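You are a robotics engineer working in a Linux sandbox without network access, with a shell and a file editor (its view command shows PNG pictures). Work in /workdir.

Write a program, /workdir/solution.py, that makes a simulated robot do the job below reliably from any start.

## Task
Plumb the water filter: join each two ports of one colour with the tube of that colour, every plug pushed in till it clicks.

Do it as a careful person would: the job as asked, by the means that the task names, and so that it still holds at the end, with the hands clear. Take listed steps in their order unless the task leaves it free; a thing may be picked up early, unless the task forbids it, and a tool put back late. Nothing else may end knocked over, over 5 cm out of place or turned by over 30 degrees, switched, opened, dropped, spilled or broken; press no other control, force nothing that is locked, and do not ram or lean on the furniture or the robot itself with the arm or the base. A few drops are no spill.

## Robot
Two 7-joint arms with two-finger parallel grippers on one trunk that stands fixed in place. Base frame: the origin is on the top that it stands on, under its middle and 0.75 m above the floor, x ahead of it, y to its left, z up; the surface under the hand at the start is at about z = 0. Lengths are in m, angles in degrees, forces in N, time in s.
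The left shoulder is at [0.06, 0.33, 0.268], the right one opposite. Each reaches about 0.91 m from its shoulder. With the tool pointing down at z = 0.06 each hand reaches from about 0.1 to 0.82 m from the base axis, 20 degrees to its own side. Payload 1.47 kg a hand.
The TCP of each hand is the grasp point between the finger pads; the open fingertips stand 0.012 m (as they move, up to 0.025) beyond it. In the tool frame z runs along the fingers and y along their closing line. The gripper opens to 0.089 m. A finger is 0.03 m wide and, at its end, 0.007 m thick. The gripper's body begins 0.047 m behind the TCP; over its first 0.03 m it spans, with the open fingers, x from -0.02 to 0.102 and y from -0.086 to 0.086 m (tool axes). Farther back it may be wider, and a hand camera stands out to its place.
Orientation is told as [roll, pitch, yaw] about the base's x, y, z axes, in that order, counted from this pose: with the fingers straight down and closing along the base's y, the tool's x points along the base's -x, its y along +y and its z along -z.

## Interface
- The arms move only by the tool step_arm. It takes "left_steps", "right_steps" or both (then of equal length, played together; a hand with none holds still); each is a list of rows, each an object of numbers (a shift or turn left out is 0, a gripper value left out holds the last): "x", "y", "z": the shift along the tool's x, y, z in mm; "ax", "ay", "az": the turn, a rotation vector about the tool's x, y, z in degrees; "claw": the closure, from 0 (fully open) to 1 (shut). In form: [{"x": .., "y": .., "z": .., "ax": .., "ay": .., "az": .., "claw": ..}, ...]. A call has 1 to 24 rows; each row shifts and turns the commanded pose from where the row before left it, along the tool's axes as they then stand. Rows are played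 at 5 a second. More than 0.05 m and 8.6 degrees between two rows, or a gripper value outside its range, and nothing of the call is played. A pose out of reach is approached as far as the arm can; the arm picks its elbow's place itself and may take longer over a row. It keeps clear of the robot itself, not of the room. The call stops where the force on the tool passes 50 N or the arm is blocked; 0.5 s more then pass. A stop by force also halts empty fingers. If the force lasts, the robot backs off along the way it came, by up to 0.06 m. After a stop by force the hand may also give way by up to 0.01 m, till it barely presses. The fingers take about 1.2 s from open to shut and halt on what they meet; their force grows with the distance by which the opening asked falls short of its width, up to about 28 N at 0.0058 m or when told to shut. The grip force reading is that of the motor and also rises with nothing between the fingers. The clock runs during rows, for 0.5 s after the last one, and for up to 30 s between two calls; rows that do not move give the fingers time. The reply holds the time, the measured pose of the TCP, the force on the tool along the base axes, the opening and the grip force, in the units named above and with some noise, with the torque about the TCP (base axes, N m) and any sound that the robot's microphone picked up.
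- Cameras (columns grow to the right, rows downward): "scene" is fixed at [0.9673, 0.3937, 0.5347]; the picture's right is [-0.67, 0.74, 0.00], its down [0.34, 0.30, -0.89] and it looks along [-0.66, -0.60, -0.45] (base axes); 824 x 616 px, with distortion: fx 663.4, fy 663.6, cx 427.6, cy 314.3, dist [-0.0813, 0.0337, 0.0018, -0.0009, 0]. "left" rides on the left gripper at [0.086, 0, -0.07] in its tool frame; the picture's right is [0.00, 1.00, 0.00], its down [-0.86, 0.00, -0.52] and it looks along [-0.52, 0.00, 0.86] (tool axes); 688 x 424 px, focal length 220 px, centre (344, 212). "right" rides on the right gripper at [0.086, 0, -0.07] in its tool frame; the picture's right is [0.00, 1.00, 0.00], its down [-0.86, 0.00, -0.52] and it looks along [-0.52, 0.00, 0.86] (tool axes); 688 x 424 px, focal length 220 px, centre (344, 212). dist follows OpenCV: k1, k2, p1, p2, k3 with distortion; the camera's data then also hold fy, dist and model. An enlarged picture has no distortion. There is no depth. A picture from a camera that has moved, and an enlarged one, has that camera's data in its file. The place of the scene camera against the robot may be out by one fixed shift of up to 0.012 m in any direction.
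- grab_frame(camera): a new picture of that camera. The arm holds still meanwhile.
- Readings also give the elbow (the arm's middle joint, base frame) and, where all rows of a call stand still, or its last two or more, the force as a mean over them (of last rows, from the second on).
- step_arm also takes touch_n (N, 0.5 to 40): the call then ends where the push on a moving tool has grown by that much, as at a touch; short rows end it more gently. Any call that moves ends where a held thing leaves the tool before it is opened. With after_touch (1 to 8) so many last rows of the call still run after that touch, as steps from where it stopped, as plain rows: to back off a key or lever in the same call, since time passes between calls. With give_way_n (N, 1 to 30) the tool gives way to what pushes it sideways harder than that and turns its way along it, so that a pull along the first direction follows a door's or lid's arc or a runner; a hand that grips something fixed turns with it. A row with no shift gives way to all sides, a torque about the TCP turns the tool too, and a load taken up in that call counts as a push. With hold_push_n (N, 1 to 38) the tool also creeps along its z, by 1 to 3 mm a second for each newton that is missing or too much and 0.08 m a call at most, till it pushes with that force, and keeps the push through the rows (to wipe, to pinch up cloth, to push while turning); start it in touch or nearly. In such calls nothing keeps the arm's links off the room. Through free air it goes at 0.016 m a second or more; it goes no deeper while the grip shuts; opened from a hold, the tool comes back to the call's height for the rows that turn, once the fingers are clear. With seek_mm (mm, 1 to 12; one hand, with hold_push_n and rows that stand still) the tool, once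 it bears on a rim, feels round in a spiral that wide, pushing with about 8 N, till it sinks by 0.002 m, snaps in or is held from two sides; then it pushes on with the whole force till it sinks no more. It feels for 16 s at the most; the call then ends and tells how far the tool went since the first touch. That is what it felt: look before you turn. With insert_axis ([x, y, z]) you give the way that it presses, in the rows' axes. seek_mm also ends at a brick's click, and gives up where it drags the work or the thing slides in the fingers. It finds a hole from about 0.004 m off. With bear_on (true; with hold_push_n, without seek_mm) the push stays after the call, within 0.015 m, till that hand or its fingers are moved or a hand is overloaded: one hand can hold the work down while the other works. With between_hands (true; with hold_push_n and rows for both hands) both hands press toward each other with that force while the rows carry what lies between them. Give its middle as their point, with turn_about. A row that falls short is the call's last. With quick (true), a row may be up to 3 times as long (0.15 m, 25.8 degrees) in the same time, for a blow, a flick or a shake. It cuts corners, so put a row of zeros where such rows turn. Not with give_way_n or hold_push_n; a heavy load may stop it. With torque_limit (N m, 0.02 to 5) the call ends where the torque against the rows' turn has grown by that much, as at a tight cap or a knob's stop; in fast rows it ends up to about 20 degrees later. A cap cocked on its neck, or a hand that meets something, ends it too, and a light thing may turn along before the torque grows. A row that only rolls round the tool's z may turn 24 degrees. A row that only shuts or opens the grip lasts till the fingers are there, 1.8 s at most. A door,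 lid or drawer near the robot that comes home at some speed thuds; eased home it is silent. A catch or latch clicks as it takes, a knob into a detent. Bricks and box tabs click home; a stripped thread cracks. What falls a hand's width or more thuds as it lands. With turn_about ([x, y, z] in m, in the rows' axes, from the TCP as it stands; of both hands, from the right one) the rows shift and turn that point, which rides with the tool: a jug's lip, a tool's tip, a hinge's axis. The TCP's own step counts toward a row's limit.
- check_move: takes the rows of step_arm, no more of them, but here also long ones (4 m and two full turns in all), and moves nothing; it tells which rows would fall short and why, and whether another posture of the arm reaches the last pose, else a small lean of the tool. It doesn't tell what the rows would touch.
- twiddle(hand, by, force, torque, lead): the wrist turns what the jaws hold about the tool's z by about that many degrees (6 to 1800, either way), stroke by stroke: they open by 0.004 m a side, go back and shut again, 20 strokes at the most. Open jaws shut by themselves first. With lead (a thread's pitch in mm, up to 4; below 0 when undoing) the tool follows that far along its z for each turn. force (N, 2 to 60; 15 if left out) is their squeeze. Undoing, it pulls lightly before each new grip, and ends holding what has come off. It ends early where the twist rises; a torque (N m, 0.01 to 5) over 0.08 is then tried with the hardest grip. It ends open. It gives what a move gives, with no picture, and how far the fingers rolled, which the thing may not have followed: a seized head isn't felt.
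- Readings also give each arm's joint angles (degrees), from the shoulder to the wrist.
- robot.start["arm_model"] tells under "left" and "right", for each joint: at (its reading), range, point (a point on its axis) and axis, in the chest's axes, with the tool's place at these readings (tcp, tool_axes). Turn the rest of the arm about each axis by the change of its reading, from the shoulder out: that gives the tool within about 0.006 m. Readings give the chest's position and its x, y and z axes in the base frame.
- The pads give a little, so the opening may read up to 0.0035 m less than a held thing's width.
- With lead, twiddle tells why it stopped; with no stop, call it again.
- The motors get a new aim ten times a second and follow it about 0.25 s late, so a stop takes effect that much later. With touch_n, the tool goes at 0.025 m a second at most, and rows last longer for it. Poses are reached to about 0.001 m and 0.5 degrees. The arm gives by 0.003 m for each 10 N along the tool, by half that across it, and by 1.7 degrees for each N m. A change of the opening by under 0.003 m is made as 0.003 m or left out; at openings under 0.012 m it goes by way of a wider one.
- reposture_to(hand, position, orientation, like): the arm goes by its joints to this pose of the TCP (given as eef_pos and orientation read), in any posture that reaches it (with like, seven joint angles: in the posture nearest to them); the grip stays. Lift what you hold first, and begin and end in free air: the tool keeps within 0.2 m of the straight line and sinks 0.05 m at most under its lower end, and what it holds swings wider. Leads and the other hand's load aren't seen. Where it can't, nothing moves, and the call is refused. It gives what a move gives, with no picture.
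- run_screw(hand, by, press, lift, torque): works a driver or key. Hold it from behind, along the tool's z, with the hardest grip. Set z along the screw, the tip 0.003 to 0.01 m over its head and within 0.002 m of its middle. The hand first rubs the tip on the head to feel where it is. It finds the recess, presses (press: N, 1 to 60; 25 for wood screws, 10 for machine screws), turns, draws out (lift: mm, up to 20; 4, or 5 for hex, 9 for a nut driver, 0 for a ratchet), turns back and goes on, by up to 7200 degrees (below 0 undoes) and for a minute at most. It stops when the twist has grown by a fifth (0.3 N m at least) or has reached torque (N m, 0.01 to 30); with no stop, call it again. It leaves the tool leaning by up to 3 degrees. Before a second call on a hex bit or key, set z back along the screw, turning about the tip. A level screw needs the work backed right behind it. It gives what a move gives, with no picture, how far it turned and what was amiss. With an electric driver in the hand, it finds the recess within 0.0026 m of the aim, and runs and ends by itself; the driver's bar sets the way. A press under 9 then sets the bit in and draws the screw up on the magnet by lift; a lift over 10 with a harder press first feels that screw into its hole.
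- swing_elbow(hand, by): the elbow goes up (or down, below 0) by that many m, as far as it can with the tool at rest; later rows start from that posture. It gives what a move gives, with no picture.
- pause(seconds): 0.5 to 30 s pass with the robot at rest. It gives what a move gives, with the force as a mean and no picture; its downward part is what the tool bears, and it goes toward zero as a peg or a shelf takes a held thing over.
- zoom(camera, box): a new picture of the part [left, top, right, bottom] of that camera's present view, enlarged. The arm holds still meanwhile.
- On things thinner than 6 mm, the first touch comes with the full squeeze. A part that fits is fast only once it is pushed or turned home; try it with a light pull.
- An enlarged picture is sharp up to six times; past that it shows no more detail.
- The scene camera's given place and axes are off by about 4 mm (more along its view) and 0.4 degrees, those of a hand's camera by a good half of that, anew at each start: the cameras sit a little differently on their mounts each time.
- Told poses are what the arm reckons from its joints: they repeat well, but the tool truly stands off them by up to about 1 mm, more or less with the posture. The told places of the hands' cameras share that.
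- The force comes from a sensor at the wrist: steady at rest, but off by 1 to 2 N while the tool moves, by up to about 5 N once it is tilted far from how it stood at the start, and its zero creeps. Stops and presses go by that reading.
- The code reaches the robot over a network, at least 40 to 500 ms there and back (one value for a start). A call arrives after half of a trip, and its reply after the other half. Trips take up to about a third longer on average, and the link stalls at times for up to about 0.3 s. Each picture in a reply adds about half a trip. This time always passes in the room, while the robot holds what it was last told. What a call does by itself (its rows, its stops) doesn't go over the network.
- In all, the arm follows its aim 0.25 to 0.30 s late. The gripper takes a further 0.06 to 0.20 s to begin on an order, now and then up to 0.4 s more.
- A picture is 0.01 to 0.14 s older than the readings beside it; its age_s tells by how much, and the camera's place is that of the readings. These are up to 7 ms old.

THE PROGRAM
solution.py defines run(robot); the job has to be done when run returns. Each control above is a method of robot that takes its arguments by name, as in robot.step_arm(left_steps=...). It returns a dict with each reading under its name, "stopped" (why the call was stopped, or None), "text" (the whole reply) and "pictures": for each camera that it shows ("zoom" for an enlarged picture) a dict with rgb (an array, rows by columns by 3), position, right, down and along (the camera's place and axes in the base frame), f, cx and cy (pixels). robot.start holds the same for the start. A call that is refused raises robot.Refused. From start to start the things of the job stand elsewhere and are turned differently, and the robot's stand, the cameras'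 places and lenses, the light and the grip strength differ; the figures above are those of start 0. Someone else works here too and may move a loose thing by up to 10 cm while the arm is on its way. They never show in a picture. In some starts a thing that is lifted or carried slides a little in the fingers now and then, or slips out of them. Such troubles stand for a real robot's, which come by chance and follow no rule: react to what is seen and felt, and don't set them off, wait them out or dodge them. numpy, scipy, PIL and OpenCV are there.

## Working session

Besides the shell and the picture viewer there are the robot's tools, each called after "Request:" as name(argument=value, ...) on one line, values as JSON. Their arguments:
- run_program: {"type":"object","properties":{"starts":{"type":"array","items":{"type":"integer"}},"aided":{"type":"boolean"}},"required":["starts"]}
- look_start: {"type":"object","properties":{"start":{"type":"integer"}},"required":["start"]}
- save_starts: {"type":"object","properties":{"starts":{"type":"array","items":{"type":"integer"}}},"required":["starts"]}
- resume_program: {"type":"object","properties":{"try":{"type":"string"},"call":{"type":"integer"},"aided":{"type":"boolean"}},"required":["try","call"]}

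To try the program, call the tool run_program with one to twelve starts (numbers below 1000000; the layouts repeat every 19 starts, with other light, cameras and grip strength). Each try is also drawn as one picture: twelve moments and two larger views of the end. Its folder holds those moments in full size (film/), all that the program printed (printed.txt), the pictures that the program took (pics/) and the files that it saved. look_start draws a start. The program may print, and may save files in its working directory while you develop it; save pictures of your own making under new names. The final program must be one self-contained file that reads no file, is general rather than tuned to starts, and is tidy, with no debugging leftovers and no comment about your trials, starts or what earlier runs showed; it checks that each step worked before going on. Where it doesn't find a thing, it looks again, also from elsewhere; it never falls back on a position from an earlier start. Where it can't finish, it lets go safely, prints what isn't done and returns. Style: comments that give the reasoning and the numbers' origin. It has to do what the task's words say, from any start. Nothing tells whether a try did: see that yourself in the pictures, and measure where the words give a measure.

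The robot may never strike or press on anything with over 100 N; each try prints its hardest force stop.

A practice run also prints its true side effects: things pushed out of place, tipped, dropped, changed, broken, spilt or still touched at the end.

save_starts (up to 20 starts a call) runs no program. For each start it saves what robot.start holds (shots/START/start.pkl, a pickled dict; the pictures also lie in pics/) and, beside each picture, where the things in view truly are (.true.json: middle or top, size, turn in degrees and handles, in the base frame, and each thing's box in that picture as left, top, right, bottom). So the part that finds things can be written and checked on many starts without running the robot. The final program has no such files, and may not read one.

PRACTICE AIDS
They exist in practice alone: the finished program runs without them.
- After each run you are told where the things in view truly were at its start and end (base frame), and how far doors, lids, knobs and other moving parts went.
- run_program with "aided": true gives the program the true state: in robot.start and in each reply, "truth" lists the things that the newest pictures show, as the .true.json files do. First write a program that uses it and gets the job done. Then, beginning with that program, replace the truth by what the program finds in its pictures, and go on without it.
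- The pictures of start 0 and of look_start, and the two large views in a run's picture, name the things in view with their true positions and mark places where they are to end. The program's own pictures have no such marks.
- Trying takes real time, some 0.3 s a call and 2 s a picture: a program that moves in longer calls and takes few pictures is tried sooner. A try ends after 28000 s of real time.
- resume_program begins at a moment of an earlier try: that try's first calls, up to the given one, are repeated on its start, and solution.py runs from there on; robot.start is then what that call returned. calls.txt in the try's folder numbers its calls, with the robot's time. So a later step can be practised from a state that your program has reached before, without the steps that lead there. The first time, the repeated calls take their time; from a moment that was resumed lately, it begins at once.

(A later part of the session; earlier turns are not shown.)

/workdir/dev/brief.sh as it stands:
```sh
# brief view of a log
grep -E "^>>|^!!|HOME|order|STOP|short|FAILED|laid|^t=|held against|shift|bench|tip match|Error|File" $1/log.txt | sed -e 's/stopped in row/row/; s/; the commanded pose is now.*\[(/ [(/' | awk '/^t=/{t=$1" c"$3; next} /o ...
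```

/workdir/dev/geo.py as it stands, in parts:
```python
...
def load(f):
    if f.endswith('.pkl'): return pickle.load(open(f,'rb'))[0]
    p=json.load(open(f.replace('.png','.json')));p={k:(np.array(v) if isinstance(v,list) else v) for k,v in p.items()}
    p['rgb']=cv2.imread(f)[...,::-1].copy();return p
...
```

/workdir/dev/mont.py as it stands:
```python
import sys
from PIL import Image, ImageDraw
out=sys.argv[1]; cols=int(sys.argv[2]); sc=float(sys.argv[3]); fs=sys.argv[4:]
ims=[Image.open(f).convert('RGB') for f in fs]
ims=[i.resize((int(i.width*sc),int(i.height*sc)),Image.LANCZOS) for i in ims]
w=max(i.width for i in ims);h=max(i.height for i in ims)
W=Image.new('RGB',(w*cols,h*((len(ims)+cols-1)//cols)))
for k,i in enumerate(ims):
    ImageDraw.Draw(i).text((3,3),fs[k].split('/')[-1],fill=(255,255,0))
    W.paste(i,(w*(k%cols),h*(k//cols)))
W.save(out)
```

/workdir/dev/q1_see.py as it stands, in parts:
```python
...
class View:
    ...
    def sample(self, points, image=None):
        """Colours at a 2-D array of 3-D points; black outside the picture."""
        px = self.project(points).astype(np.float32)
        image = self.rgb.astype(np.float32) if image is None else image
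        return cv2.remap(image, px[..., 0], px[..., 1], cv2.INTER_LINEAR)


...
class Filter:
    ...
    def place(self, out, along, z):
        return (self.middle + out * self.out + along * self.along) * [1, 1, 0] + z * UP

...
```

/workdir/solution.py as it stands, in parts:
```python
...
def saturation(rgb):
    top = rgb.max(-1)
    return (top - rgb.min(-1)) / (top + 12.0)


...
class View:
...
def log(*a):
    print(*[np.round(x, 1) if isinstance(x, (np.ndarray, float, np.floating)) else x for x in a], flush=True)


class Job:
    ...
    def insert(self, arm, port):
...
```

```bash
cd /workdir && for s in 11 13 2; do echo "=== $s"; sh dev/brief.sh runs/015_start$s | cut -c1-330; done
```

```text
=== 11
 bench [-475.  730.];
t=43 c29 [ o0 y2 b6 p9 g3 r5 ] >> r d144 s-164 a-33 q0.96 right cost 1.17 to [ 60. 155.]; z 26.4;
t=87 c55 [ o0 y2 p11 b10 g3 r5 ] >> o d148 s-41 a-13 q0.98 right cost -0.95 to 0; HOME 0;
t=165 c106 [ o4 y2 b10 p9 g3 r5 ] >> o d56 s-206 a-33 q0.98 right cost -0.95 to 4; HOME 4;
t=209 c141 [ y2 p11 b10 g3 r5 ] >> r d52 s154 a-3 q0.98 left cost 0.07 to [ 85. 445.]; z 26.3;
t=252 c165 [ y2 b6 p9 g3 r8 ] >> y d128 s219 a7 q0.98 right cost -0.93 to 2; HOME 2;
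t=327 c213 [ y1 b10 p9 g3 r8 ] >> tug y d141 s-264 a25 q0.80 right; shift [ 25.  -43.3] room 45.0;
t=356 c234 [ y1 p11 b10 g3 r5 ] >> y d57 s-318 a32 q0.84 right cost -0.67 to 1; short [('right', array([-6.,  1., -8.]), array([ -6.3,   1.8, -16.8]))]; !! something is in the way;
t=379 c251 [ y1 b10 p9 g3 r5 ] >> tug y d103 s-301 a39 q0.91 right; shift [ 25.  -43.3] room 45.0;
t=408 c271 [ y1 b10 p9 g3 r8 ] >> y d87 s-351 a52 q0.96 right cost -0.96 to 1; HOME 1;
t=466 c314 [ b6 p9 g3 r5 ] >> b d55 s52 a-8 q0.99 right cost -0.95 to 6; HOME 6;
t=524 c355 [ b10 p9 g3 r5 ] >> b d55 s143 a-33 q0.98 left cost -0.95 to 10; HOME 10;
t=585 c399 [ p9 g3 r5 ] >> p d100 s347 a-23 q0.97 left cost -0.95 to 9; HOME 9;
t=652 c446 [ p11 g3 r5 ] >> p d56 s315 a-33 q0.96 left cost -0.96 to 11; HOME 11;
t=711 c490 [ g3 r5 ] >> g d312 s-287 a122 q1.00 right cost -0.94 to 3; push 0.6:1 0.9:4 1.0:6 1.2:9 side [ 9.2  0.7 -2.6] FAILED; HOME 3;
t=787 c541 [ g7 r8 ] >> g d55 s-31 a-33 q0.97 right cost -0.95 to 7; HOME 7;
t=835 c578 [ r8 ] >> r d90 s527 a-13 q0.98 left cost -0.95 to 8; HOME 8;
t=895 c619 [ r5 ] >> tug r d120 s34 a39 q0.85 right; shift [  8.7 -49.2] room 32.2;
t=924 c640 [ r5 ] >> r d100 s-26 a62 q0.98 right cost -0.91 to 5; HOME 5;
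=== 13
 bench [-465.  395.];
t=41 c29 [ p11 b10 r5 g7 o4 y2 ] >> y d94 s278 a6 q0.97 left cost 0.90 to [  85. -205.]; !! the plug is no longer where it was seen;
t=54 c41 [ p11 b10 r5 g7 o4 y2 ] >> y d100 s221 a6 q0.98 left cost 1.14 to [  85. -205.]; !! the plug is no longer where it was seen;
t=69 c53 [ p9 b10 r5 g7 o4 y2 ] >> y d92 s278 a6 q0.97 left cost 1.61 to [  85. -205.]; !! the plug is no longer where it was seen;
t=84 c65 [ p11 b10 r5 g7 o4 y2 ] >> y d100 s220 a6 q0.98 left cost 1.84 to [  85. -205.]; z 26.6;
t=128 c90 [ p11 b10 r5 g7 o4 y2 ] >> p d60 s386 a6 q0.98 left cost -0.96 to 11; HOME 11;
t=197 c138 [ p9 b10 r5 g7 o4 y2 ] >> p d56 s210 a31 q0.99 left cost -0.95 to 9; HOME 9;
t=253 c181 [ b10 r5 g7 o4 y2 ] >> o d134 s-2 a41 q0.99 right cost 0.67 to [  85. -245.]; z 27.9;
t=297 c205 [ b10 r5 g7 o4 y2 ] >> o d79 s-247 a1 q0.95 right cost 0.67 to [  85. -245.]; z 26.4;
t=335 c229 [ b10 r5 g7 o4 y2 ] >> b d108 s107 a-9 q0.95 left cost -0.00 to 10; !! a finger came down on something;
t=354 c243 [ b10 r5 g7 o4 y2 ] >> tug b d185 s93 a-6 q0.86 left; shift [47.  17.1] room 43.0;
t=382 c265 [ b10 r5 g7 o4 y2 ] >> b d156 s108 a-29 q0.94 left cost 1.01 to [ 85. 265.]; !! a finger came down on something;
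t=401 c279 [ b10 r5 g7 o4 y2 ] >> b d162 s126 a-9 q0.94 left cost -0.04 to 10; !! a finger came down on something;
t=419 c293 [ b10 r5 g7 o4 y2 ] >> tug b d185 s90 a-36 q0.93 left; shift [ -8.7 -49.2] room 45.0;
t=448 c315 [ b10 r5 g7 o4 y2 ] >> b d179 s109 a-34 q0.98 left cost -0.95 to 10; HOME 10;
t=518 c362 [ b6 r5 g7 o4 y2 ] >> b d55 s150 a31 q0.98 left cost -0.96 to 6; HOME 6;
t=562 c398 [ r5 g7 o4 y2 ] >> r d120 s-167 a6 q0.96 right cost -0.93 to 5; HOME 5;
t=620 c439 [ r8 g7 o4 y2 ] >> r d59 s111 a-44 q0.98 left cost -0.93 to 8; HOME 8;
t=664 c475 [ g7 o4 y2 ] >> y d107 s-144 a36 q0.99 left cost 0.78 to [ 85. 285.]; z 26.4;
t=709 c500 [ g7 o4 y2 ] >> o d77 s-247 a6 q0.97 right cost 0.65 to [  85. -205.]; z 26.8;
t=748 c524 [ g7 o4 y2 ] >> g d118 s-348 a6 q0.96 right cost 0.07 to [ 85. -45.]; z 26.6;
t=789 c548 [ o4 y2 g7 ] >> o d77 s-207 a1 q0.98 right cost -0.96 to 4; HOME 4;
t=844 c588 [ o0 y2 g7 ] >> o d58 s-203 a31 q0.97 right cost -0.94 to 0; HOME 0;
t=901 c630 [ y2 g7 ] >> y d107 s235 a6 q0.97 left cost 0.96 to [  60. -205.]; z 26.8;
t=946 c655 [ y2 g7 ] >> y d58 s-139 a-9 q0.87 right cost -0.86 to 2; HOME 2;
t=1016 c704 [ y1 g7 ] >> y d29 s-262 a6 q0.89 right cost -0.95 to 1; STOP row 2 (left hand): the held thing left the tool [('left', array([255.3,  50.6, 105. ]), array([-0.3,  1.4; !! row 2 (left hand): the held thing left the tool; the commanded pose is now the measured one;
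t=1051 c728 [ y1 g7 ] >> y d30 s-274 a11 q0.91 right cost -0.94 to 1; HOME 1;
t=1105 c770 [ g7 ] >> g d82 s26 a1 q0.99 left cost -0.53 to 7; HOME 7;
t=1162 c811 [ g3 ] >> g d35 s6 a16 q0.97 left cost -0.03 to 3; short [('left', array([ 2., -2.,  7.]), array([2.2, 0.3, 9.6]))]; !! something is in the way;
t=1179 c824 [ g3 ] >> tug g d106 s26 a16 q0.83 left; shift [ 53.6 -45. ] room 27.5;
t=1206 c845 [ g3 ] >> g d58 s-6 a16 q0.73 left cost -0.79 to 3; !! a finger came down on something;
t=1225 c859 [ g3 ] >> tug g d66 s-1 a9 q0.93 left; shift [ 53.6 -45. ] room 37.1;
t=1251 c880 [ g3 ] >> g d30 s14 a1 q0.95 left cost -0.22 to 3; !! a finger came down on something;
=== 2
 bench [-490.  710.];
t=42 c29 [ p11 b10 g7 o4 y2 r5 ] >> y d64 s139 a-7 q0.98 left cost 0.27 to [ 85. 370.]; z 26.2;
t=86 c54 [ p11 b10 g7 o4 y2 r5 ] >> p d144 s269 a3 q0.98 left cost -0.95 to 11; HOME 11;
t=156 c101 [ p9 b10 g7 o4 y2 r8 ] >> p d56 s204 a33 q0.99 left cost -0.96 to 9; HOME 9; STOP row 3 (right hand): the held thing left the tool [('right', array([296.3,  32.4, 150.4]), array([ 0.1, -0;
t=218 c146 [ b10 g7 o4 y2 r5 ] >> b d64 s86 a-2 q0.99 left cost 0.04 to [ 85. 260.]; z 26.0;
t=261 c170 [ b10 g7 o4 y2 r5 ] >> o d121 s16 a-7 q0.99 right cost 0.08 to [  85. -380.]; z 27.5;
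t=306 c194 [ b10 g7 o4 y2 r8 ] >> b d77 s259 a3 q0.98 left cost -0.96 to 10; HOME 10;
t=375 c241 [ b6 g7 o4 y2 r8 ] >> b d49 s162 a33 q0.98 left cost -0.96 to 6; HOME 6;
t=419 c276 [ g7 o4 y2 r5 ] >> g d167 s-244 a-12 q0.99 right cost 0.06 to [85.  0.]; z 27.3;
t=461 c300 [ g7 o4 y2 r5 ] >> r d64 s-178 a-2 q0.97 left cost 0.09 to [ 60. 140.]; z 26.2;
t=506 c324 [ g7 o4 y2 r5 ] >> r d52 s145 a-7 q0.98 left cost 0.06 to [ 60. 140.]; z 26.3;
t=547 c348 [ g7 o4 y2 r5 ] >> r d57 s147 a-7 q0.97 left cost 0.06 to [ 60. 140.]; z 26.1;
t=587 c372 [ g7 o4 y2 r5 ] >> r d55 s144 a-7 q0.98 left cost 0.06 to [ 60. 140.]; z 26.3;
t=628 c396 [ g7 o4 y2 r5 ] >> r d57 s143 a-7 q0.96 left cost 0.06 to [ 60. 140.]; z 26.2;
t=669 c420 [ g7 o4 y2 r5 ] >> r d52 s144 a-7 q0.97 left cost 0.05 to [ 85. 160.]; z 26.0;
t=710 c444 [ g7 o4 y2 r5 ] >> g d89 s68 a-7 q0.98 left cost -0.93 to 7; !! a finger came down on something;
t=730 c458 [ g7 o4 y2 r5 ] >> g d89 s70 a-7 q0.97 left cost -0.17 to 7; !! a finger came down on something;
t=748 c472 [ g7 o4 y2 r5 ] >> g d80 s-1 a-2 q0.99 left cost 0.05 to [85.  0.]; z 26.0;
t=788 c496 [ g7 o4 y2 r5 ] >> g d78 s1 a-2 q0.99 left cost 0.06 to [85. 10.]; z 26.5;
t=829 c520 [ g7 o4 y2 r5 ] >> g d85 s82 a-12 q0.77 left cost -0.44 to 7; !! a finger came down on something;
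t=849 c534 [ g7 o4 y2 r5 ] >> g d76 s10 a-2 q0.98 left cost 0.05 to [85. 10.]; z 26.2;
t=890 c558 [ g7 o4 y2 r5 ] >> g d81 s9 a-2 q0.99 left cost 0.05 to [85.  0.]; z 26.5;
t=931 c582 [ g7 o4 y2 r5 ] >> g d80 s-2 a-2 q0.98 left cost 0.05 to [85. 10.]; z 26.3;
t=972 c606 [ g7 o4 y2 r5 ] >> g d80 s10 a-2 q0.99 left cost 0.06 to [85. 10.]; z 26.4;
t=1015 c630 [ g7 o4 y2 r5 ] >> g d80 s96 a-12 q0.86 left cost -0.47 to 7; !! a finger came down on something;
t=1033 c644 [ g7 o4 y2 r5 ] >> g d79 s9 a-2 q0.99 left cost 0.05 to [85. 10.]; z 26.4;
t=1074 c668 [ g7 o4 y2 r5 ] >> g d68 s7 a-7 q0.97 left cost 0.06 to [85. 10.]; z 26.2;
t=1115 c692 [ g7 o4 y2 r5 ] >> g d78 s9 a-2 q0.99 left cost 0.05 to [85. 10.]; z 26.3;
t=1158 c716 [ g7 o4 y2 r5 ] >> g d81 s9 a-2 q0.99 left cost 0.05 to [85.  0.]; z 26.4;
t=1198 c740 [ g7 o4 y2 r5 ] >> g d78 s-1 a-2 q0.98 left cost 0.06 to [85.  0.]; z 26.1;
t=1239 c764 [ g7 o4 y2 r5 ] >> g d80 s-1 a-2 q0.98 left cost 0.05 to [85.  0.]; z 26.3;
t=1280 c788 [ g7 o4 y2 r5 ] >> g d80 s-1 a-2 q0.99 left cost 0.05 to [85. 10.]; z 26.1;
t=1322 c812 [ g7 o4 y2 r5 ] >> g d79 s9 a-2 q0.97 left cost 0.05 to [85. 10.]; z 26.1;
```

```bash
cd /workdir && for s in 3 10; do echo "=== $s"; sh dev/brief.sh runs/015_start$s | cut -c1-330; done; awk '/^t=637/,0' runs/015_start14/log.txt | cut -c1-330 | head -40
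```

```text
=== 3
 bench [-455.  750.];
t=47 c29 [ o4 y2 p11 b10 g7 r5 ] >> r d76 s-129 a14 q0.97 left cost 0.09 to [ 85. 455.]; z 26.0;
t=98 c54 [ o0 y2 b6 p9 g7 r8 ] >> g d180 s-196 a14 q0.97 right cost 1.41 to [60. 55.]; z 26.3;
t=143 c79 [ o0 g3 y2 b6 p9 r5 ] >> o d77 s-72 a-11 q0.99 right cost -0.95 to 0; HOME 0;
t=223 c128 [ o4 g3 y2 b6 p9 r5 ] >> o d58 s-208 a-31 q0.99 right cost -0.96 to 4; HOME 4;
t=273 c164 [ g3 y2 b6 p9 r5 ] >> b d51 s143 a-1 q0.99 left cost 0.08 to [ 85. 645.]; z 25.8;
t=323 c189 [ g3 y2 b6 p9 r5 ] >> g d59 s-17 a-1 q0.98 right cost -0.93 to 3; HOME 3;
t=386 c230 [ g7 y2 b6 p9 r5 ] >> g d56 s-30 a-31 q0.97 right cost -0.95 to 7; HOME 7;
t=437 c267 [ y2 b6 p9 r8 ] >> y d93 s194 a-16 q0.98 left cost 0.05 to [  60. -175.]; z 26.2;
t=484 c291 [ b6 p9 y2 r5 ] >> b d90 s574 a9 q0.99 left cost -0.88 to 6; STOP row 13 (left hand): the held thing left the tool [('left', array([386.2, 523.6, 334. ]), array([-0.2,  0.; !! row 13 (left hand): the held thing left the tool; the commanded pose is now the measured one;
t=509 c309 [ b6 p9 y2 r5 ] >> b d111 s586 a-36 q0.97 left cost -0.95 to 6; HOME 6;
t=579 c352 [ b10 p9 y2 r5 ] >> b d50 s138 a-31 q0.98 left cost -0.95 to 10; HOME 10;
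t=642 c394 [ p9 y2 r5 ] >> p d106 s364 a-26 q0.97 left cost -0.96 to 9; HOME 9; STOP row 3 (right hand): the held thing left the tool [('right', array([278. , -98.4, 151.2]), array([-0.2,  0;
t=717 c441 [ p11 y2 r5 ] >> p d58 s315 a-31 q0.98 left cost -0.93 to 11; STOP row 1 (right hand): the held thing left the tool [('right', array([274.4, -19.4, 105.4]), array([-0.4,  0; !! row 1 (right hand): the held thing left the tool; the commanded pose is now the measured one;
t=756 c465 [ p11 y2 r5 ] >> p d29 s281 a-11 q0.98 left cost -0.95 to 11; short [('left', array([ 4., -1.,  5.]), array([ 1.4,  1.5, 13.2]))]; !! something is in the way;
t=772 c478 [ p11 y2 r8 ] >> p d29 s281 a-11 q0.98 left cost -0.21 to 11; !! a finger came down on something;
t=791 c492 [ p11 y2 r5 ] >> tug p d79 s269 a-16 q0.89 left; shift [53.6 45. ] room 43.0;
t=822 c512 [ p11 y2 r8 ] >> tug p d71 s280 a-16 q0.91 left; shift [53.6 45. ] room 43.0;
t=852 c532 [ p11 y2 r8 ] >> tug p d77 s275 a-16 q0.90 left; shift [38.3 32.1] room 43.8;
t=881 c552 [ p11 y2 r5 ] >> p d80 s336 a-41 q0.99 left cost -0.95 to 11; HOME 11;
t=945 c596 [ y2 r8 ] >> y d59 s-78 a-16 q0.97 right cost -0.19 to 2; !! a finger came down on something;
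t=964 c610 [ y2 r8 ] >> y d53 s-177 a-1 q0.98 right cost 0.05 to [  85. -345.]; z 26.3;
t=1008 c634 [ y2 r8 ] >> y d112 s-286 a-11 q0.99 right cost -0.89 to 2; HOME 2; STOP row 3 (left hand): the held thing left the tool [('left', array([280.9, -20.7, 150.8]), array([ 0.2,  0.4;
t=1082 c681 [ y1 r8 ] >> y d59 s-320 a34 q0.99 right cost -0.80 to 1; !! a finger came down on something;
t=1099 c695 [ y1 r8 ] >> y d58 s-322 a34 q0.98 right cost -0.01 to 1; !! a finger came down on something; STOP row 3 (right hand): the held thing left the tool [('right', array([ 356.9, -366. ,  104.2]), array([-0.5,;
t=1117 c710 [ y1 r5 ] >> tug y d91 s-300 a29 q0.92 right; shift [ 47.  -17.1] room 45.0;
t=1147 c730 [ y1 r5 ] >> y d90 s-338 a49 q0.99 right cost -0.96 to 1; HOME 1; STOP row 3 (left hand): the held thing left the tool [('left', array([280.9, -61.6, 149.8]), array([ 0. ,  0.5;
t=1211 c773 [ r8 ] >> r d89 s526 a-6 q0.99 left cost -0.87 to 8; push -1.9:-0 -0.2:1 0.1:4 0.4:9 side [ 8.7  1.1 -4. ] FAILED; push -1.8:0 -0.6:2 -0.6:5 -0.6:8 side [ 8.4  1.7 -1.1] FAILED; HOME 8;
t=1303 c836 [ r5 ] >> r d69 s-8 a49 q0.98 right cost -0.95 to 5; HOME 5;
=== 10
 bench [-495.  705.];
t=42 c29 [ p9 o0 y2 b10 g3 r5 ] >> p d171 s278 a24 q0.99 left cost -0.95 to 9; HOME 9; STOP row 3 (right hand): the held thing left the tool [('right', array([ 274.2, -107. ,  151.4]), array([-0.6,;
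t=116 c78 [ p11 o0 y2 b10 g7 r5 ] >> p d58 s316 a-31 q0.99 left cost -0.96 to 11; HOME 11;
t=172 c121 [ o0 y2 b10 g3 r5 ] >> r d185 s-130 a-21 q0.95 left cost 0.09 to [ 85. 405.]; z 26.7;
t=219 c147 [ o0 y2 b10 g3 r8 ] >> g d48 s-340 a-11 q0.98 right cost 0.30 to [ 85. 125.]; z 26.4;
t=264 c172 [ o0 y2 b10 g3 r5 ] >> o d82 s-89 a4 q0.99 right cost -0.96 to 0; HOME 0;
t=342 c223 [ o4 y2 b10 g3 r8 ] >> o d55 s-206 a-31 q0.99 right cost -0.95 to 4; HOME 4;
t=386 c258 [ y2 b10 g3 r5 ] >> y d46 s47 a4 q0.95 right cost -0.06 to 2; !! a finger came down on something;
t=406 c272 [ y2 b10 g3 r8 ] >> y d53 s68 a-36 q0.94 right cost 1.02 to [  85. -205.]; !! a finger came down on something;
t=424 c286 [ y2 b10 g3 r5 ] >> tug y d123 s53 a6 q0.86 right; shift [ 12.2 -68.9] room 29.5;
t=453 c309 [ y2 b10 g3 r5 ] >> y d48 s22 a14 q0.99 right cost -0.95 to 2; HOME 2; STOP row 3 (left hand): the held thing left the tool [('left', array([271.3, -28.4, 151.6]), array([ 0. ,  0. ;
t=528 c358 [ y1 b10 g3 r8 ] >> y d61 s-316 a34 q0.96 right cost -0.78 to 1; STOP row 6 (right hand): the held thing left the tool [('right', array([ 355.1, -372.4,  102.8]), array([ 0.1,; !! row 6 (right hand): the held thing left the tool; the commanded pose is now the measured one;
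t=549 c375 [ y1 b10 g3 r5 ] >> tug y d103 s-283 a29 q0.87 right; shift [ 47.  -17.1] room 45.0;
t=575 c395 [ y1 b10 g3 r5 ] >> tug y d107 s-281 a29 q0.86 right; shift [ 47.  -17.1] room 45.0;
t=604 c415 [ y1 b10 g3 r8 ] >> y d60 s-324 a34 q0.96 right cost -0.26 to 1; short [('right', array([1., 1., 6.]), array([-5.1,  0. , 18.1]))]; !! something is in the way;
t=620 c428 [ y1 b10 g3 r5 ] >> tug y d90 s-300 a36 q0.93 right; shift [ 47.  -17.1] room 45.0;
t=648 c448 [ y1 b10 g3 r5 ] >> tug y d94 s-301 a36 q0.92 right; shift [ 47.  -17.1] room 44.4;
t=676 c468 [ y1 b10 g3 r5 ] >> tug y d99 s-299 a36 q0.91 right; shift [ 47.  -17.1] room 45.0;
t=702 c488 [ y1 b10 g3 r8 ] >> y d118 s-347 a64 q0.98 right cost -0.95 to 1; HOME 1;
t=759 c529 [ b10 g3 r8 ] >> g d78 s126 a-1 q0.98 left cost 0.06 to [  60. -165.]; z 26.4;
t=803 c553 [ b10 g3 r8 ] >> b d112 s82 a-1 q0.98 left cost -0.95 to 10; HOME 10;
t=872 c600 [ b6 g3 r8 ] >> b d54 s148 a34 q0.98 left cost -0.95 to 6; HOME 6;
t=919 c637 [ g3 r8 ] >> g d49 s-164 a-1 q0.98 right cost -0.96 to 3; HOME 3;
t=975 c678 [ g7 r5 ] >> g d51 s-33 a-31 q0.99 right cost -0.95 to 7; HOME 7;
t=1019 c714 [ r8 ] >> r d79 s404 a4 q0.97 left cost -0.96 to 8; push -0.7:-0 0.5:3 0.4:6 1.0:9 side [ 8.6 -0.1 -3.2] FAILED; HOME 8;
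t=1087 c764 [ r5 ] >> tug r d81 s26 a44 q0.90 right; shift [  8.7 -49.2] room 32.5;
t=1115 c785 [ r5 ] >> r d73 s-0 a54 q0.97 right cost -0.89 to 5; HOME 5;
t=637 call 421 survey
      red 707 under g | r d81 s490 a10 q0.97 c0.00 -1 | r d73 s564 a-0 q0.98 c0.00 +1
      yellow 852 under  | y d76 s-56 a5 q0.97 c0.00 +1 | y d90 s-113 a5 q0.66 c0.18 -1
      green 840 under  | g d87 s532 a10 q0.98 c0.00 -1 | g d77 s604 a5 q0.99 c0.00 +1
      purple 819 under  | p d36 s204 a-5 q0.96 c0.00 -1 | p d60 s310 a-30 q0.99 c0.00 +1
   order p9 y2 g3 r5
>> p d36 s204 a-5 q0.96 left cost -0.96 to 9
   close p d38 s205 a-3 q0.80 z 12.6 pitch 16.9 seen [94.6 85.1] clutter 0.7
   down False [-0.5 -0.2 -1.7] z 30.6 [0.1 0.4 0.4]
   gap 12.8 held [-4.2 -0.3 17.7] [0.2 0.4 0.5]
   filter [323.5  63.1  41.8] 0.0 [5] rms um 50 
   high [0.  0.8 0.2] 13.2
   steady z 105.0 force 18.4
   filter [323.4  63.3  41.6] 0.0 [6] rms um 42 
   filter [323.1  63.5  41.6] 0.1 [6] rms um 98 
   in hand [-9.2 -0.1 14.6] tip moved [-4.5  0.1  3.8] match 86 gap 13.2
   push -0.2:0 1.8:-0 3.7:0 5.6:0 7.1:1 7.1:6 7.1:10 7.2:13 7.2:16 7.7:17 8.4:21 8.8:22 9.7:24 11.2:24 12.1:26 16.5:21 16.6:25 17.5:27 18.5:27 20.8:27 22.0:28 22.8:29 23.7:30 side [29.8  0.4  1.3] FAILED
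   filter [321.6  63.7  41.5] 0.3 [6] rms um 89 
   in hand [-5.7 -0.2 16.8] tip moved [ 3.1  0.  -2.6] match 69 gap 12.8
   push -0.6:-0 1.3:0 3.7:0 5.0:0 8.3:-0 9.4:-0 11.0:0 12.7:1 14.9:0 17.5:0 17.4:3 17.4:6 17.4:10 17.7:13 17.7:16 18.0:19 18.1:21 18.1:25 18.2:26 18.5:31 side [30.5  1.9 -3.6] FAILED
   filter [321.7  63.6  41.5] 0.3 [6] rms um 100 
   in hand [-5.7 -1.5 16.8] tip moved [-0.   1.4 -0. ] match 73 gap 12.8
   push -1.2:1 0.7:1 2.5:1 5.9:1 7.1:1 9.3:1 11.1:1 14.0:1 15.6:1 18.0:1 17.9:3 18.0:7 18.0:11 18.3:14 18.3:17 18.5:19 18.5:23 18.4:25 18.5:29 19.3:30 side [30.4  1.9 -2.8] FAILED
   filter [321.2  63.6  41.7] 0.4 [6] rms um 65 
   in hand [-5.7 -0.2 16.8] tip moved [ 0.  -1.4  0. ] match 68 gap 12.8
   STOP stopped in row 3 (right hand): the held thing left the tool; the commanded pose is now the measured one [('left', array([336.6, 266.8,  62.1]), array([32.5,  0.3,  2.1]))]
!! stopped in row 3 (right hand): the held thing left the tool; the commanded pose is now the measured one
   STOP stopped in row 2 (left hand): the force on the tool passed its limit at 50 N (the readings are from after the stop); the commanded pose is now the measured one [('left', array([336.6, 267.5,  68.8]), array([0. , 0.4, 0.3]))]
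Traceback (most recent call last):
  File "solution.py", line 1174, in run
    _run(Counter(robot))
    ~~~~^^^^^^^^^^^^^^^^
  File "solution.py", line 1154, in run
    Job(robot).plumb()
    ~~~~~~~~~~~~~~~~^^
  File "solution.py", line 1149, in plumb
    self.withdraw()
    ~~~~~~~~~~~~~^^
  File "solution.py", line 1053, in withdraw
    arm.move(arm.shifted(UP * 0.05), (arm.aim * [1, 1, 0] + self.filter.out * out + UP * 0.22, arm.angle, arm.lean), step=0.03)
```

```bash
cd /workdir && ls runs/015_start11/pics | tail -9; ls runs/015_start13/pics | sed -n 23,46p | grep png | tr '\n' ' '; P=runs/015_start11/pics; Q=runs/015_start13/pics; python3 dev/mont.py /tmp/m109.png 2 0.9 $(ls $P/*zoom.png | tail -4) $(ls $Q/*zoom.png | sed -n '5p;7p')
```

```text
711_zoom.png
728_zoom.json
728_zoom.png
729_zoom.json
729_zoom.png
731_zoom.json
731_zoom.png
732_zoom.json
732_zoom.png
024_right.png 026_right.png 031_zoom.png 032_zoom.png 035_zoom.png 036_zoom.png 039_zoom.png 042_zoom.png 045_zoom.png 046_zoom.png 049_zoom.png 050_zoom.png 
```

View /tmp/m109.png

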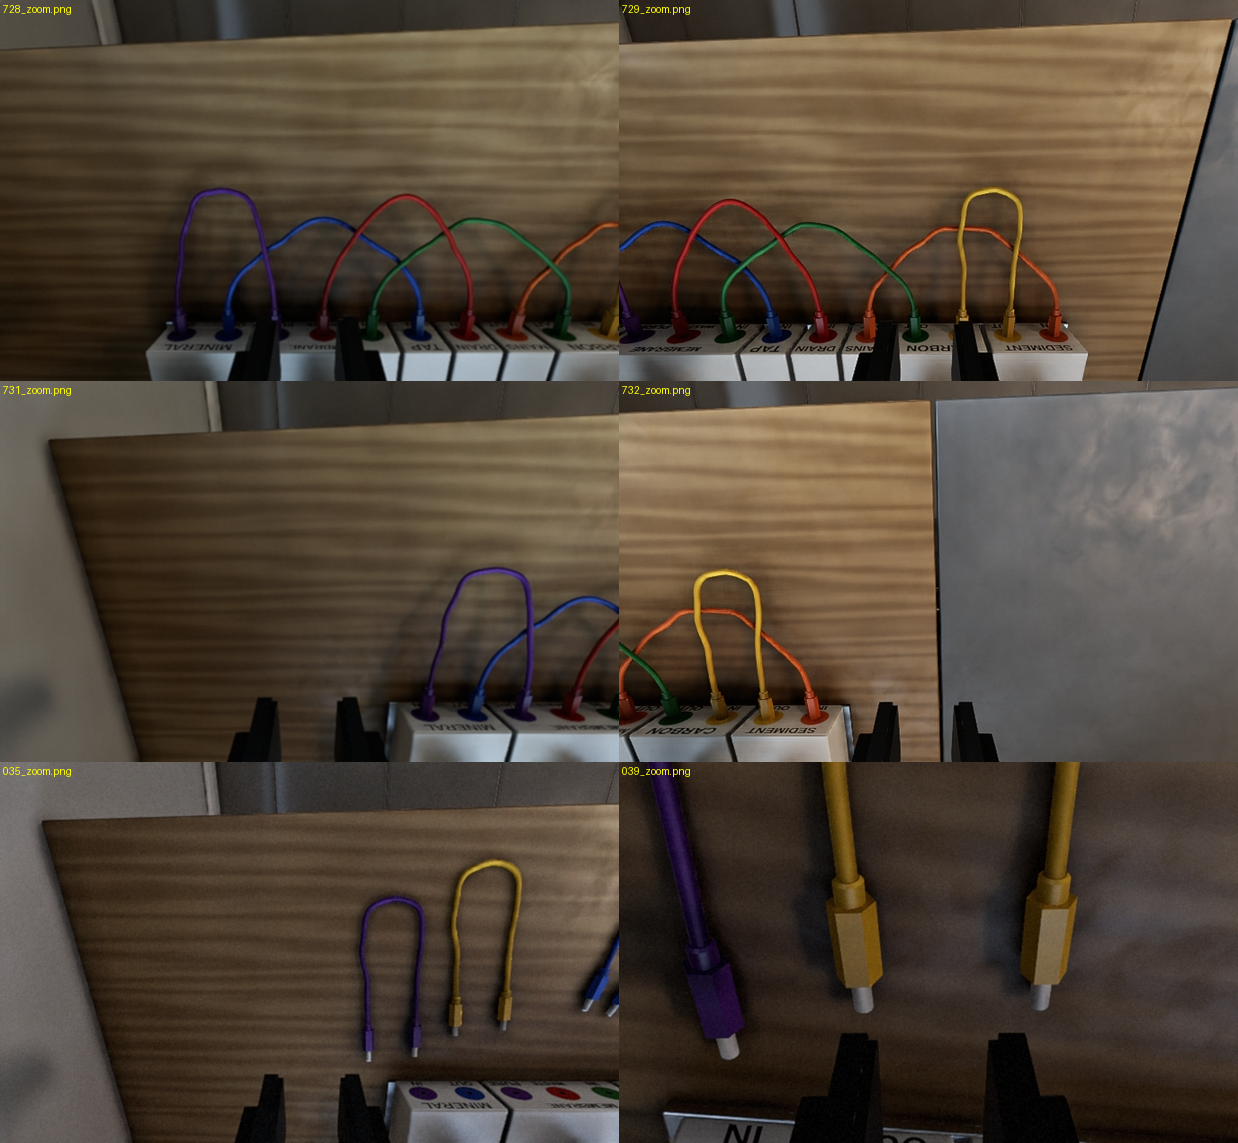

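```bash
cd /workdir && cat > dev/ld.py <<'EOF'
import sys,json,re,glob
sys.path.insert(0,'/workdir')
import numpy as np, cv2
from PIL import Image
import solution as S
def cal(run):
    out={}
    for l in open(run+'/log.txt'):
        m=re.match(r'(left|right) fix (\[.*?\]) bal (\[.*?\])',l)
        if m: out[m[1]]=(np.array(json.loads(m[2])),np.array(json.loads(m[3]),np.float32))
    return out
def pic(f):
    j=json.load(open(f.replace('.png','.json')))
    return j
def view(f,arm):
    run=f.split('/pics/')[0]; j=pic(f); j['rgb']=np.array(Image.open(f).convert('RGB'))
    return S.View(j,*cal(run)[arm])
PAL=np.array([(255,0,0),(255,140,0),(255,255,0),(0,200,0),(0,80,255),(200,0,255),(255,255,255)],float)
def paint(layers): return np.einsum('kij,kc->ijc',layers,PAL).clip(0,255).astype(np.uint8)
EOF
cat runs/015_start13/pics/039_zoom.json; python3 - <<'EOF'
import sys; sys.path.insert(0,'/workdir/dev')
from ld import *
print(cal('runs/015_start13'))
f='runs/015_start13/pics/039_zoom.png'
j=pic(f); print(j.keys())
rgb=np.array(Image.open(f).convert('RGB')).astype(np.float32); bal=cal('runs/015_start13')['left'][1]
b=cv2.blur(rgb,(5,5))*bal
for n,(x,y) in dict(top=(262,200),side=(285,200),side2=(240,200),top2=(480,200),tube=(245,60),wood=(370,200),wood2=(560,60),shadow=(420,200),purple=(110,265),stem=(270,265)).items():
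    p=b[y,x]; print(n,p.round(),S.saturation(p).round(2),cv2.cvtColor(p[None,None]/255,cv2.COLOR_RGB2HSV)[0,0,0].round())
EOF
```

```text
{"position": [0.4853, 0.326, 0.1576], "right": [0.0888, -0.9961, -0.0036], "down": [-0.7725, -0.0712, 0.6311], "along": [-0.6288, -0.0532, -0.7758], "f": 656.0, "cx": 344.0, "cy": 244.8, "age_s": 0.047}{'left': (array([-5.10e-04,  7.30e-04,  1.34e-03, -2.24e-03, -2.12e-03,  8.00e-05]), array([1.006, 0.999, 0.986], dtype=float32)), 'right': (array([-0.00132,  0.00081, -0.00053, -0.00221, -0.0023 ,  0.00356]), array([0.998, 1.009, 0.992], dtype=float32))}
dict_keys(['position', 'right', 'down', 'along', 'f', 'cx', 'cy', 'age_s'])
top [106.  85.  48.] 0.5 38.0
side [120.  82.  15.] 0.8 39.0
side2 [49. 32.  4.] 0.74 37.0
top2 [125. 105.  75.] 0.36 36.0
tube [121.  89.  27.] 0.71 40.0
wood [63. 54. 49.] 0.18 22.0
wood2 [68. 57. 50.] 0.22 24.0
shadow [43. 43. 48.] 0.08 237.0
purple [32. 13. 51.] 0.6 269.0
stem [111. 109. 111.] 0.02 319.0
```

```bash
cd /workdir && sed -n 25,40p runs/015_start11/calls.txt | cut -c1-160; python3 - <<'EOF'
import sys; sys.path.insert(0,'/workdir/dev')
from ld import *
rows=[]
for s in (11,5):
    run=f'runs/015_start{s}'
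    fs=sorted(glob.glob(run+'/pics/*zoom.png'))[-4:]
    vs=[view(f,a) for f,a in zip(fs,('left','right')*2)]
    l=[l for l in open(run+'/log.txt') if l.startswith('   filter [')][-1]
    x,y,z=map(float,l.split('[')[1].split(']')[0].split()); a=float(l.split(']')[1].split()[0])
    u=S.Filter(x/1000,y/1000,a)
    d,al=np.meshgrid(np.arange(-0.01,0.2,0.001),np.arange(-0.4,0.4,0.001),indexing='ij')
    for h in (0.02,0.035):
        pts=u.middle*[1,1,0]+d[...,None]*u.out+al[...,None]*u.along+h*S.UP
        im=np.zeros(d.shape+(3,),np.float32)
        for k,v in enumerate([vs[0],vs[1]]): im[...,k*2]=v.sample(pts,v.labels[:6].sum(0))*255
        for v in vs[2:]: im[...,1]+=v.sample(pts,v.labels[:6].sum(0))*255
        im=im.clip(0,255).astype(np.uint8).copy()
        for k in (0.05,.1,.15): cv2.line(im,(0,int(k*1000+10)),(800,int(k*1000+10)),(70,70,70))
        cv2.putText(im,f'{s} h{h}',(5,200),0,.5,(255,255,255)); rows.append(im)
cv2.imwrite('/tmp/m110.png',np.vstack([np.hstack(rows[:2]),np.hstack(rows[2:])]))
# bench profiles
for s in (5,9,14,11,13,2,3,10):
    run=f'runs/015_start{s}'
    fs=sorted(glob.glob(run+'/pics/*zoom.png'))[4:6]
    l=[l for l in open(run+'/log.txt') if l.startswith('   filter [')][0]
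    x,y,z=map(float,l.split('[')[1].split(']')[0].split()); a=float(l.split(']')[1].split()[0]); u=S.Filter(x/1000,y/1000,a)
    for f,arm,sg in zip(fs,('left','right'),(1,-1)):
        v=view(f,arm); st=np.arange(0.38,0.8,0.02)
        p=np.array([[u.place(o,sg*t,0.) for o in np.arange(-0.02,0.26,0.01)] for t in st]); c=v.sample(p)*v.balance
        r=(c[...,0]-c[...,2])/(c[...,0]+c[...,2]+1)
        print(s,arm[0],(np.quantile(r,0.75,axis=1)*100).astype(int))
EOF
```

```text
25 39.9 s zoom
26 40.2 s zoom
27 42.9 s step_arm
28 43.1 s zoom
29 43.4 s zoom
30 46.2 s check_move
31 46.3 s check_move
32 46.5 s check_move
33 48.9 s step_arm
34 49.0 s zoom
35 50.2 s step_arm
36 50.4 s zoom
37 52.2 s step_arm
38 54.7 s step_arm
39 56.0 s step_arm
40 58.0 s step_arm
5 l [28 28 27 29 31 31 31 31 31 34 36 38 41 41 42 44 47 46 53  4  2]
5 r [31 30 30 24 -3 -3 -2 -2 -3 -2 -1 -2 -1 -1 -1  0 -1  0  0  0  0]
9 l [30 30 33 32 33 35 37 38 41 42 45 44 46 48 52 53 16 16 15 15 15]
9 r [30 30 30 30 30 30 30 29  1  2  2  3  3  3  3  4  4  4  4  4  4]
14 l [23 24 27 26 27 28 27 28 30 32 33 34 36 38 40 41 42 47  5  5  5]
14 r [26 26 26 27 32 -5 -4 -4 -4 -4 -4 -3 -2 -2 -1  0  0  0  0  0  0]
11 l [24 26 26 26 27 28 29 33 36 38 40 44 48 48 49 52 58 48 13 12 12]
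11 r [26 26 26 26 25 -5 -4 -4 -3 -3 -3 -2 -1  0  0  0  1  2  2  3  3]
13 l [24 20 26 26 27 27 29 27 29 31 32 33 35 38 40 40 41 49  7  6  5]
13 r [28 28 26 26 35 -6 -6 -5 -5 -5 -5 -4 -4 -3 -3 -2 -1 -2 -1  0  0]
2 l [27 28 28 28 29 29 31 32 33 34 36 38 40 42 41 42 50 11 11 11 10]
2 r [28 28 28 29 28 37 -2 -2 -1 -1  0 -1  0  0  1  1  1  3  2  2  2]
3 l [27 27 29 31 33 33 35 35 37 41 41 41 42 46 46 46 47 52 59  9 10]
3 r [31 29 30 29 -2 -2 -1 -1  0  0  0  0  1  1  1  1  1  1  2  1  2]
10 l [27 29 28 29 31 31 33 35 34 35 36 38 38 39 40 41 45  6  7  6  6]
10 r [28 28 28 27 27 26 -1 -1 -1 -1  0  0  0  0  0  0  0  0  0  0  0]
```

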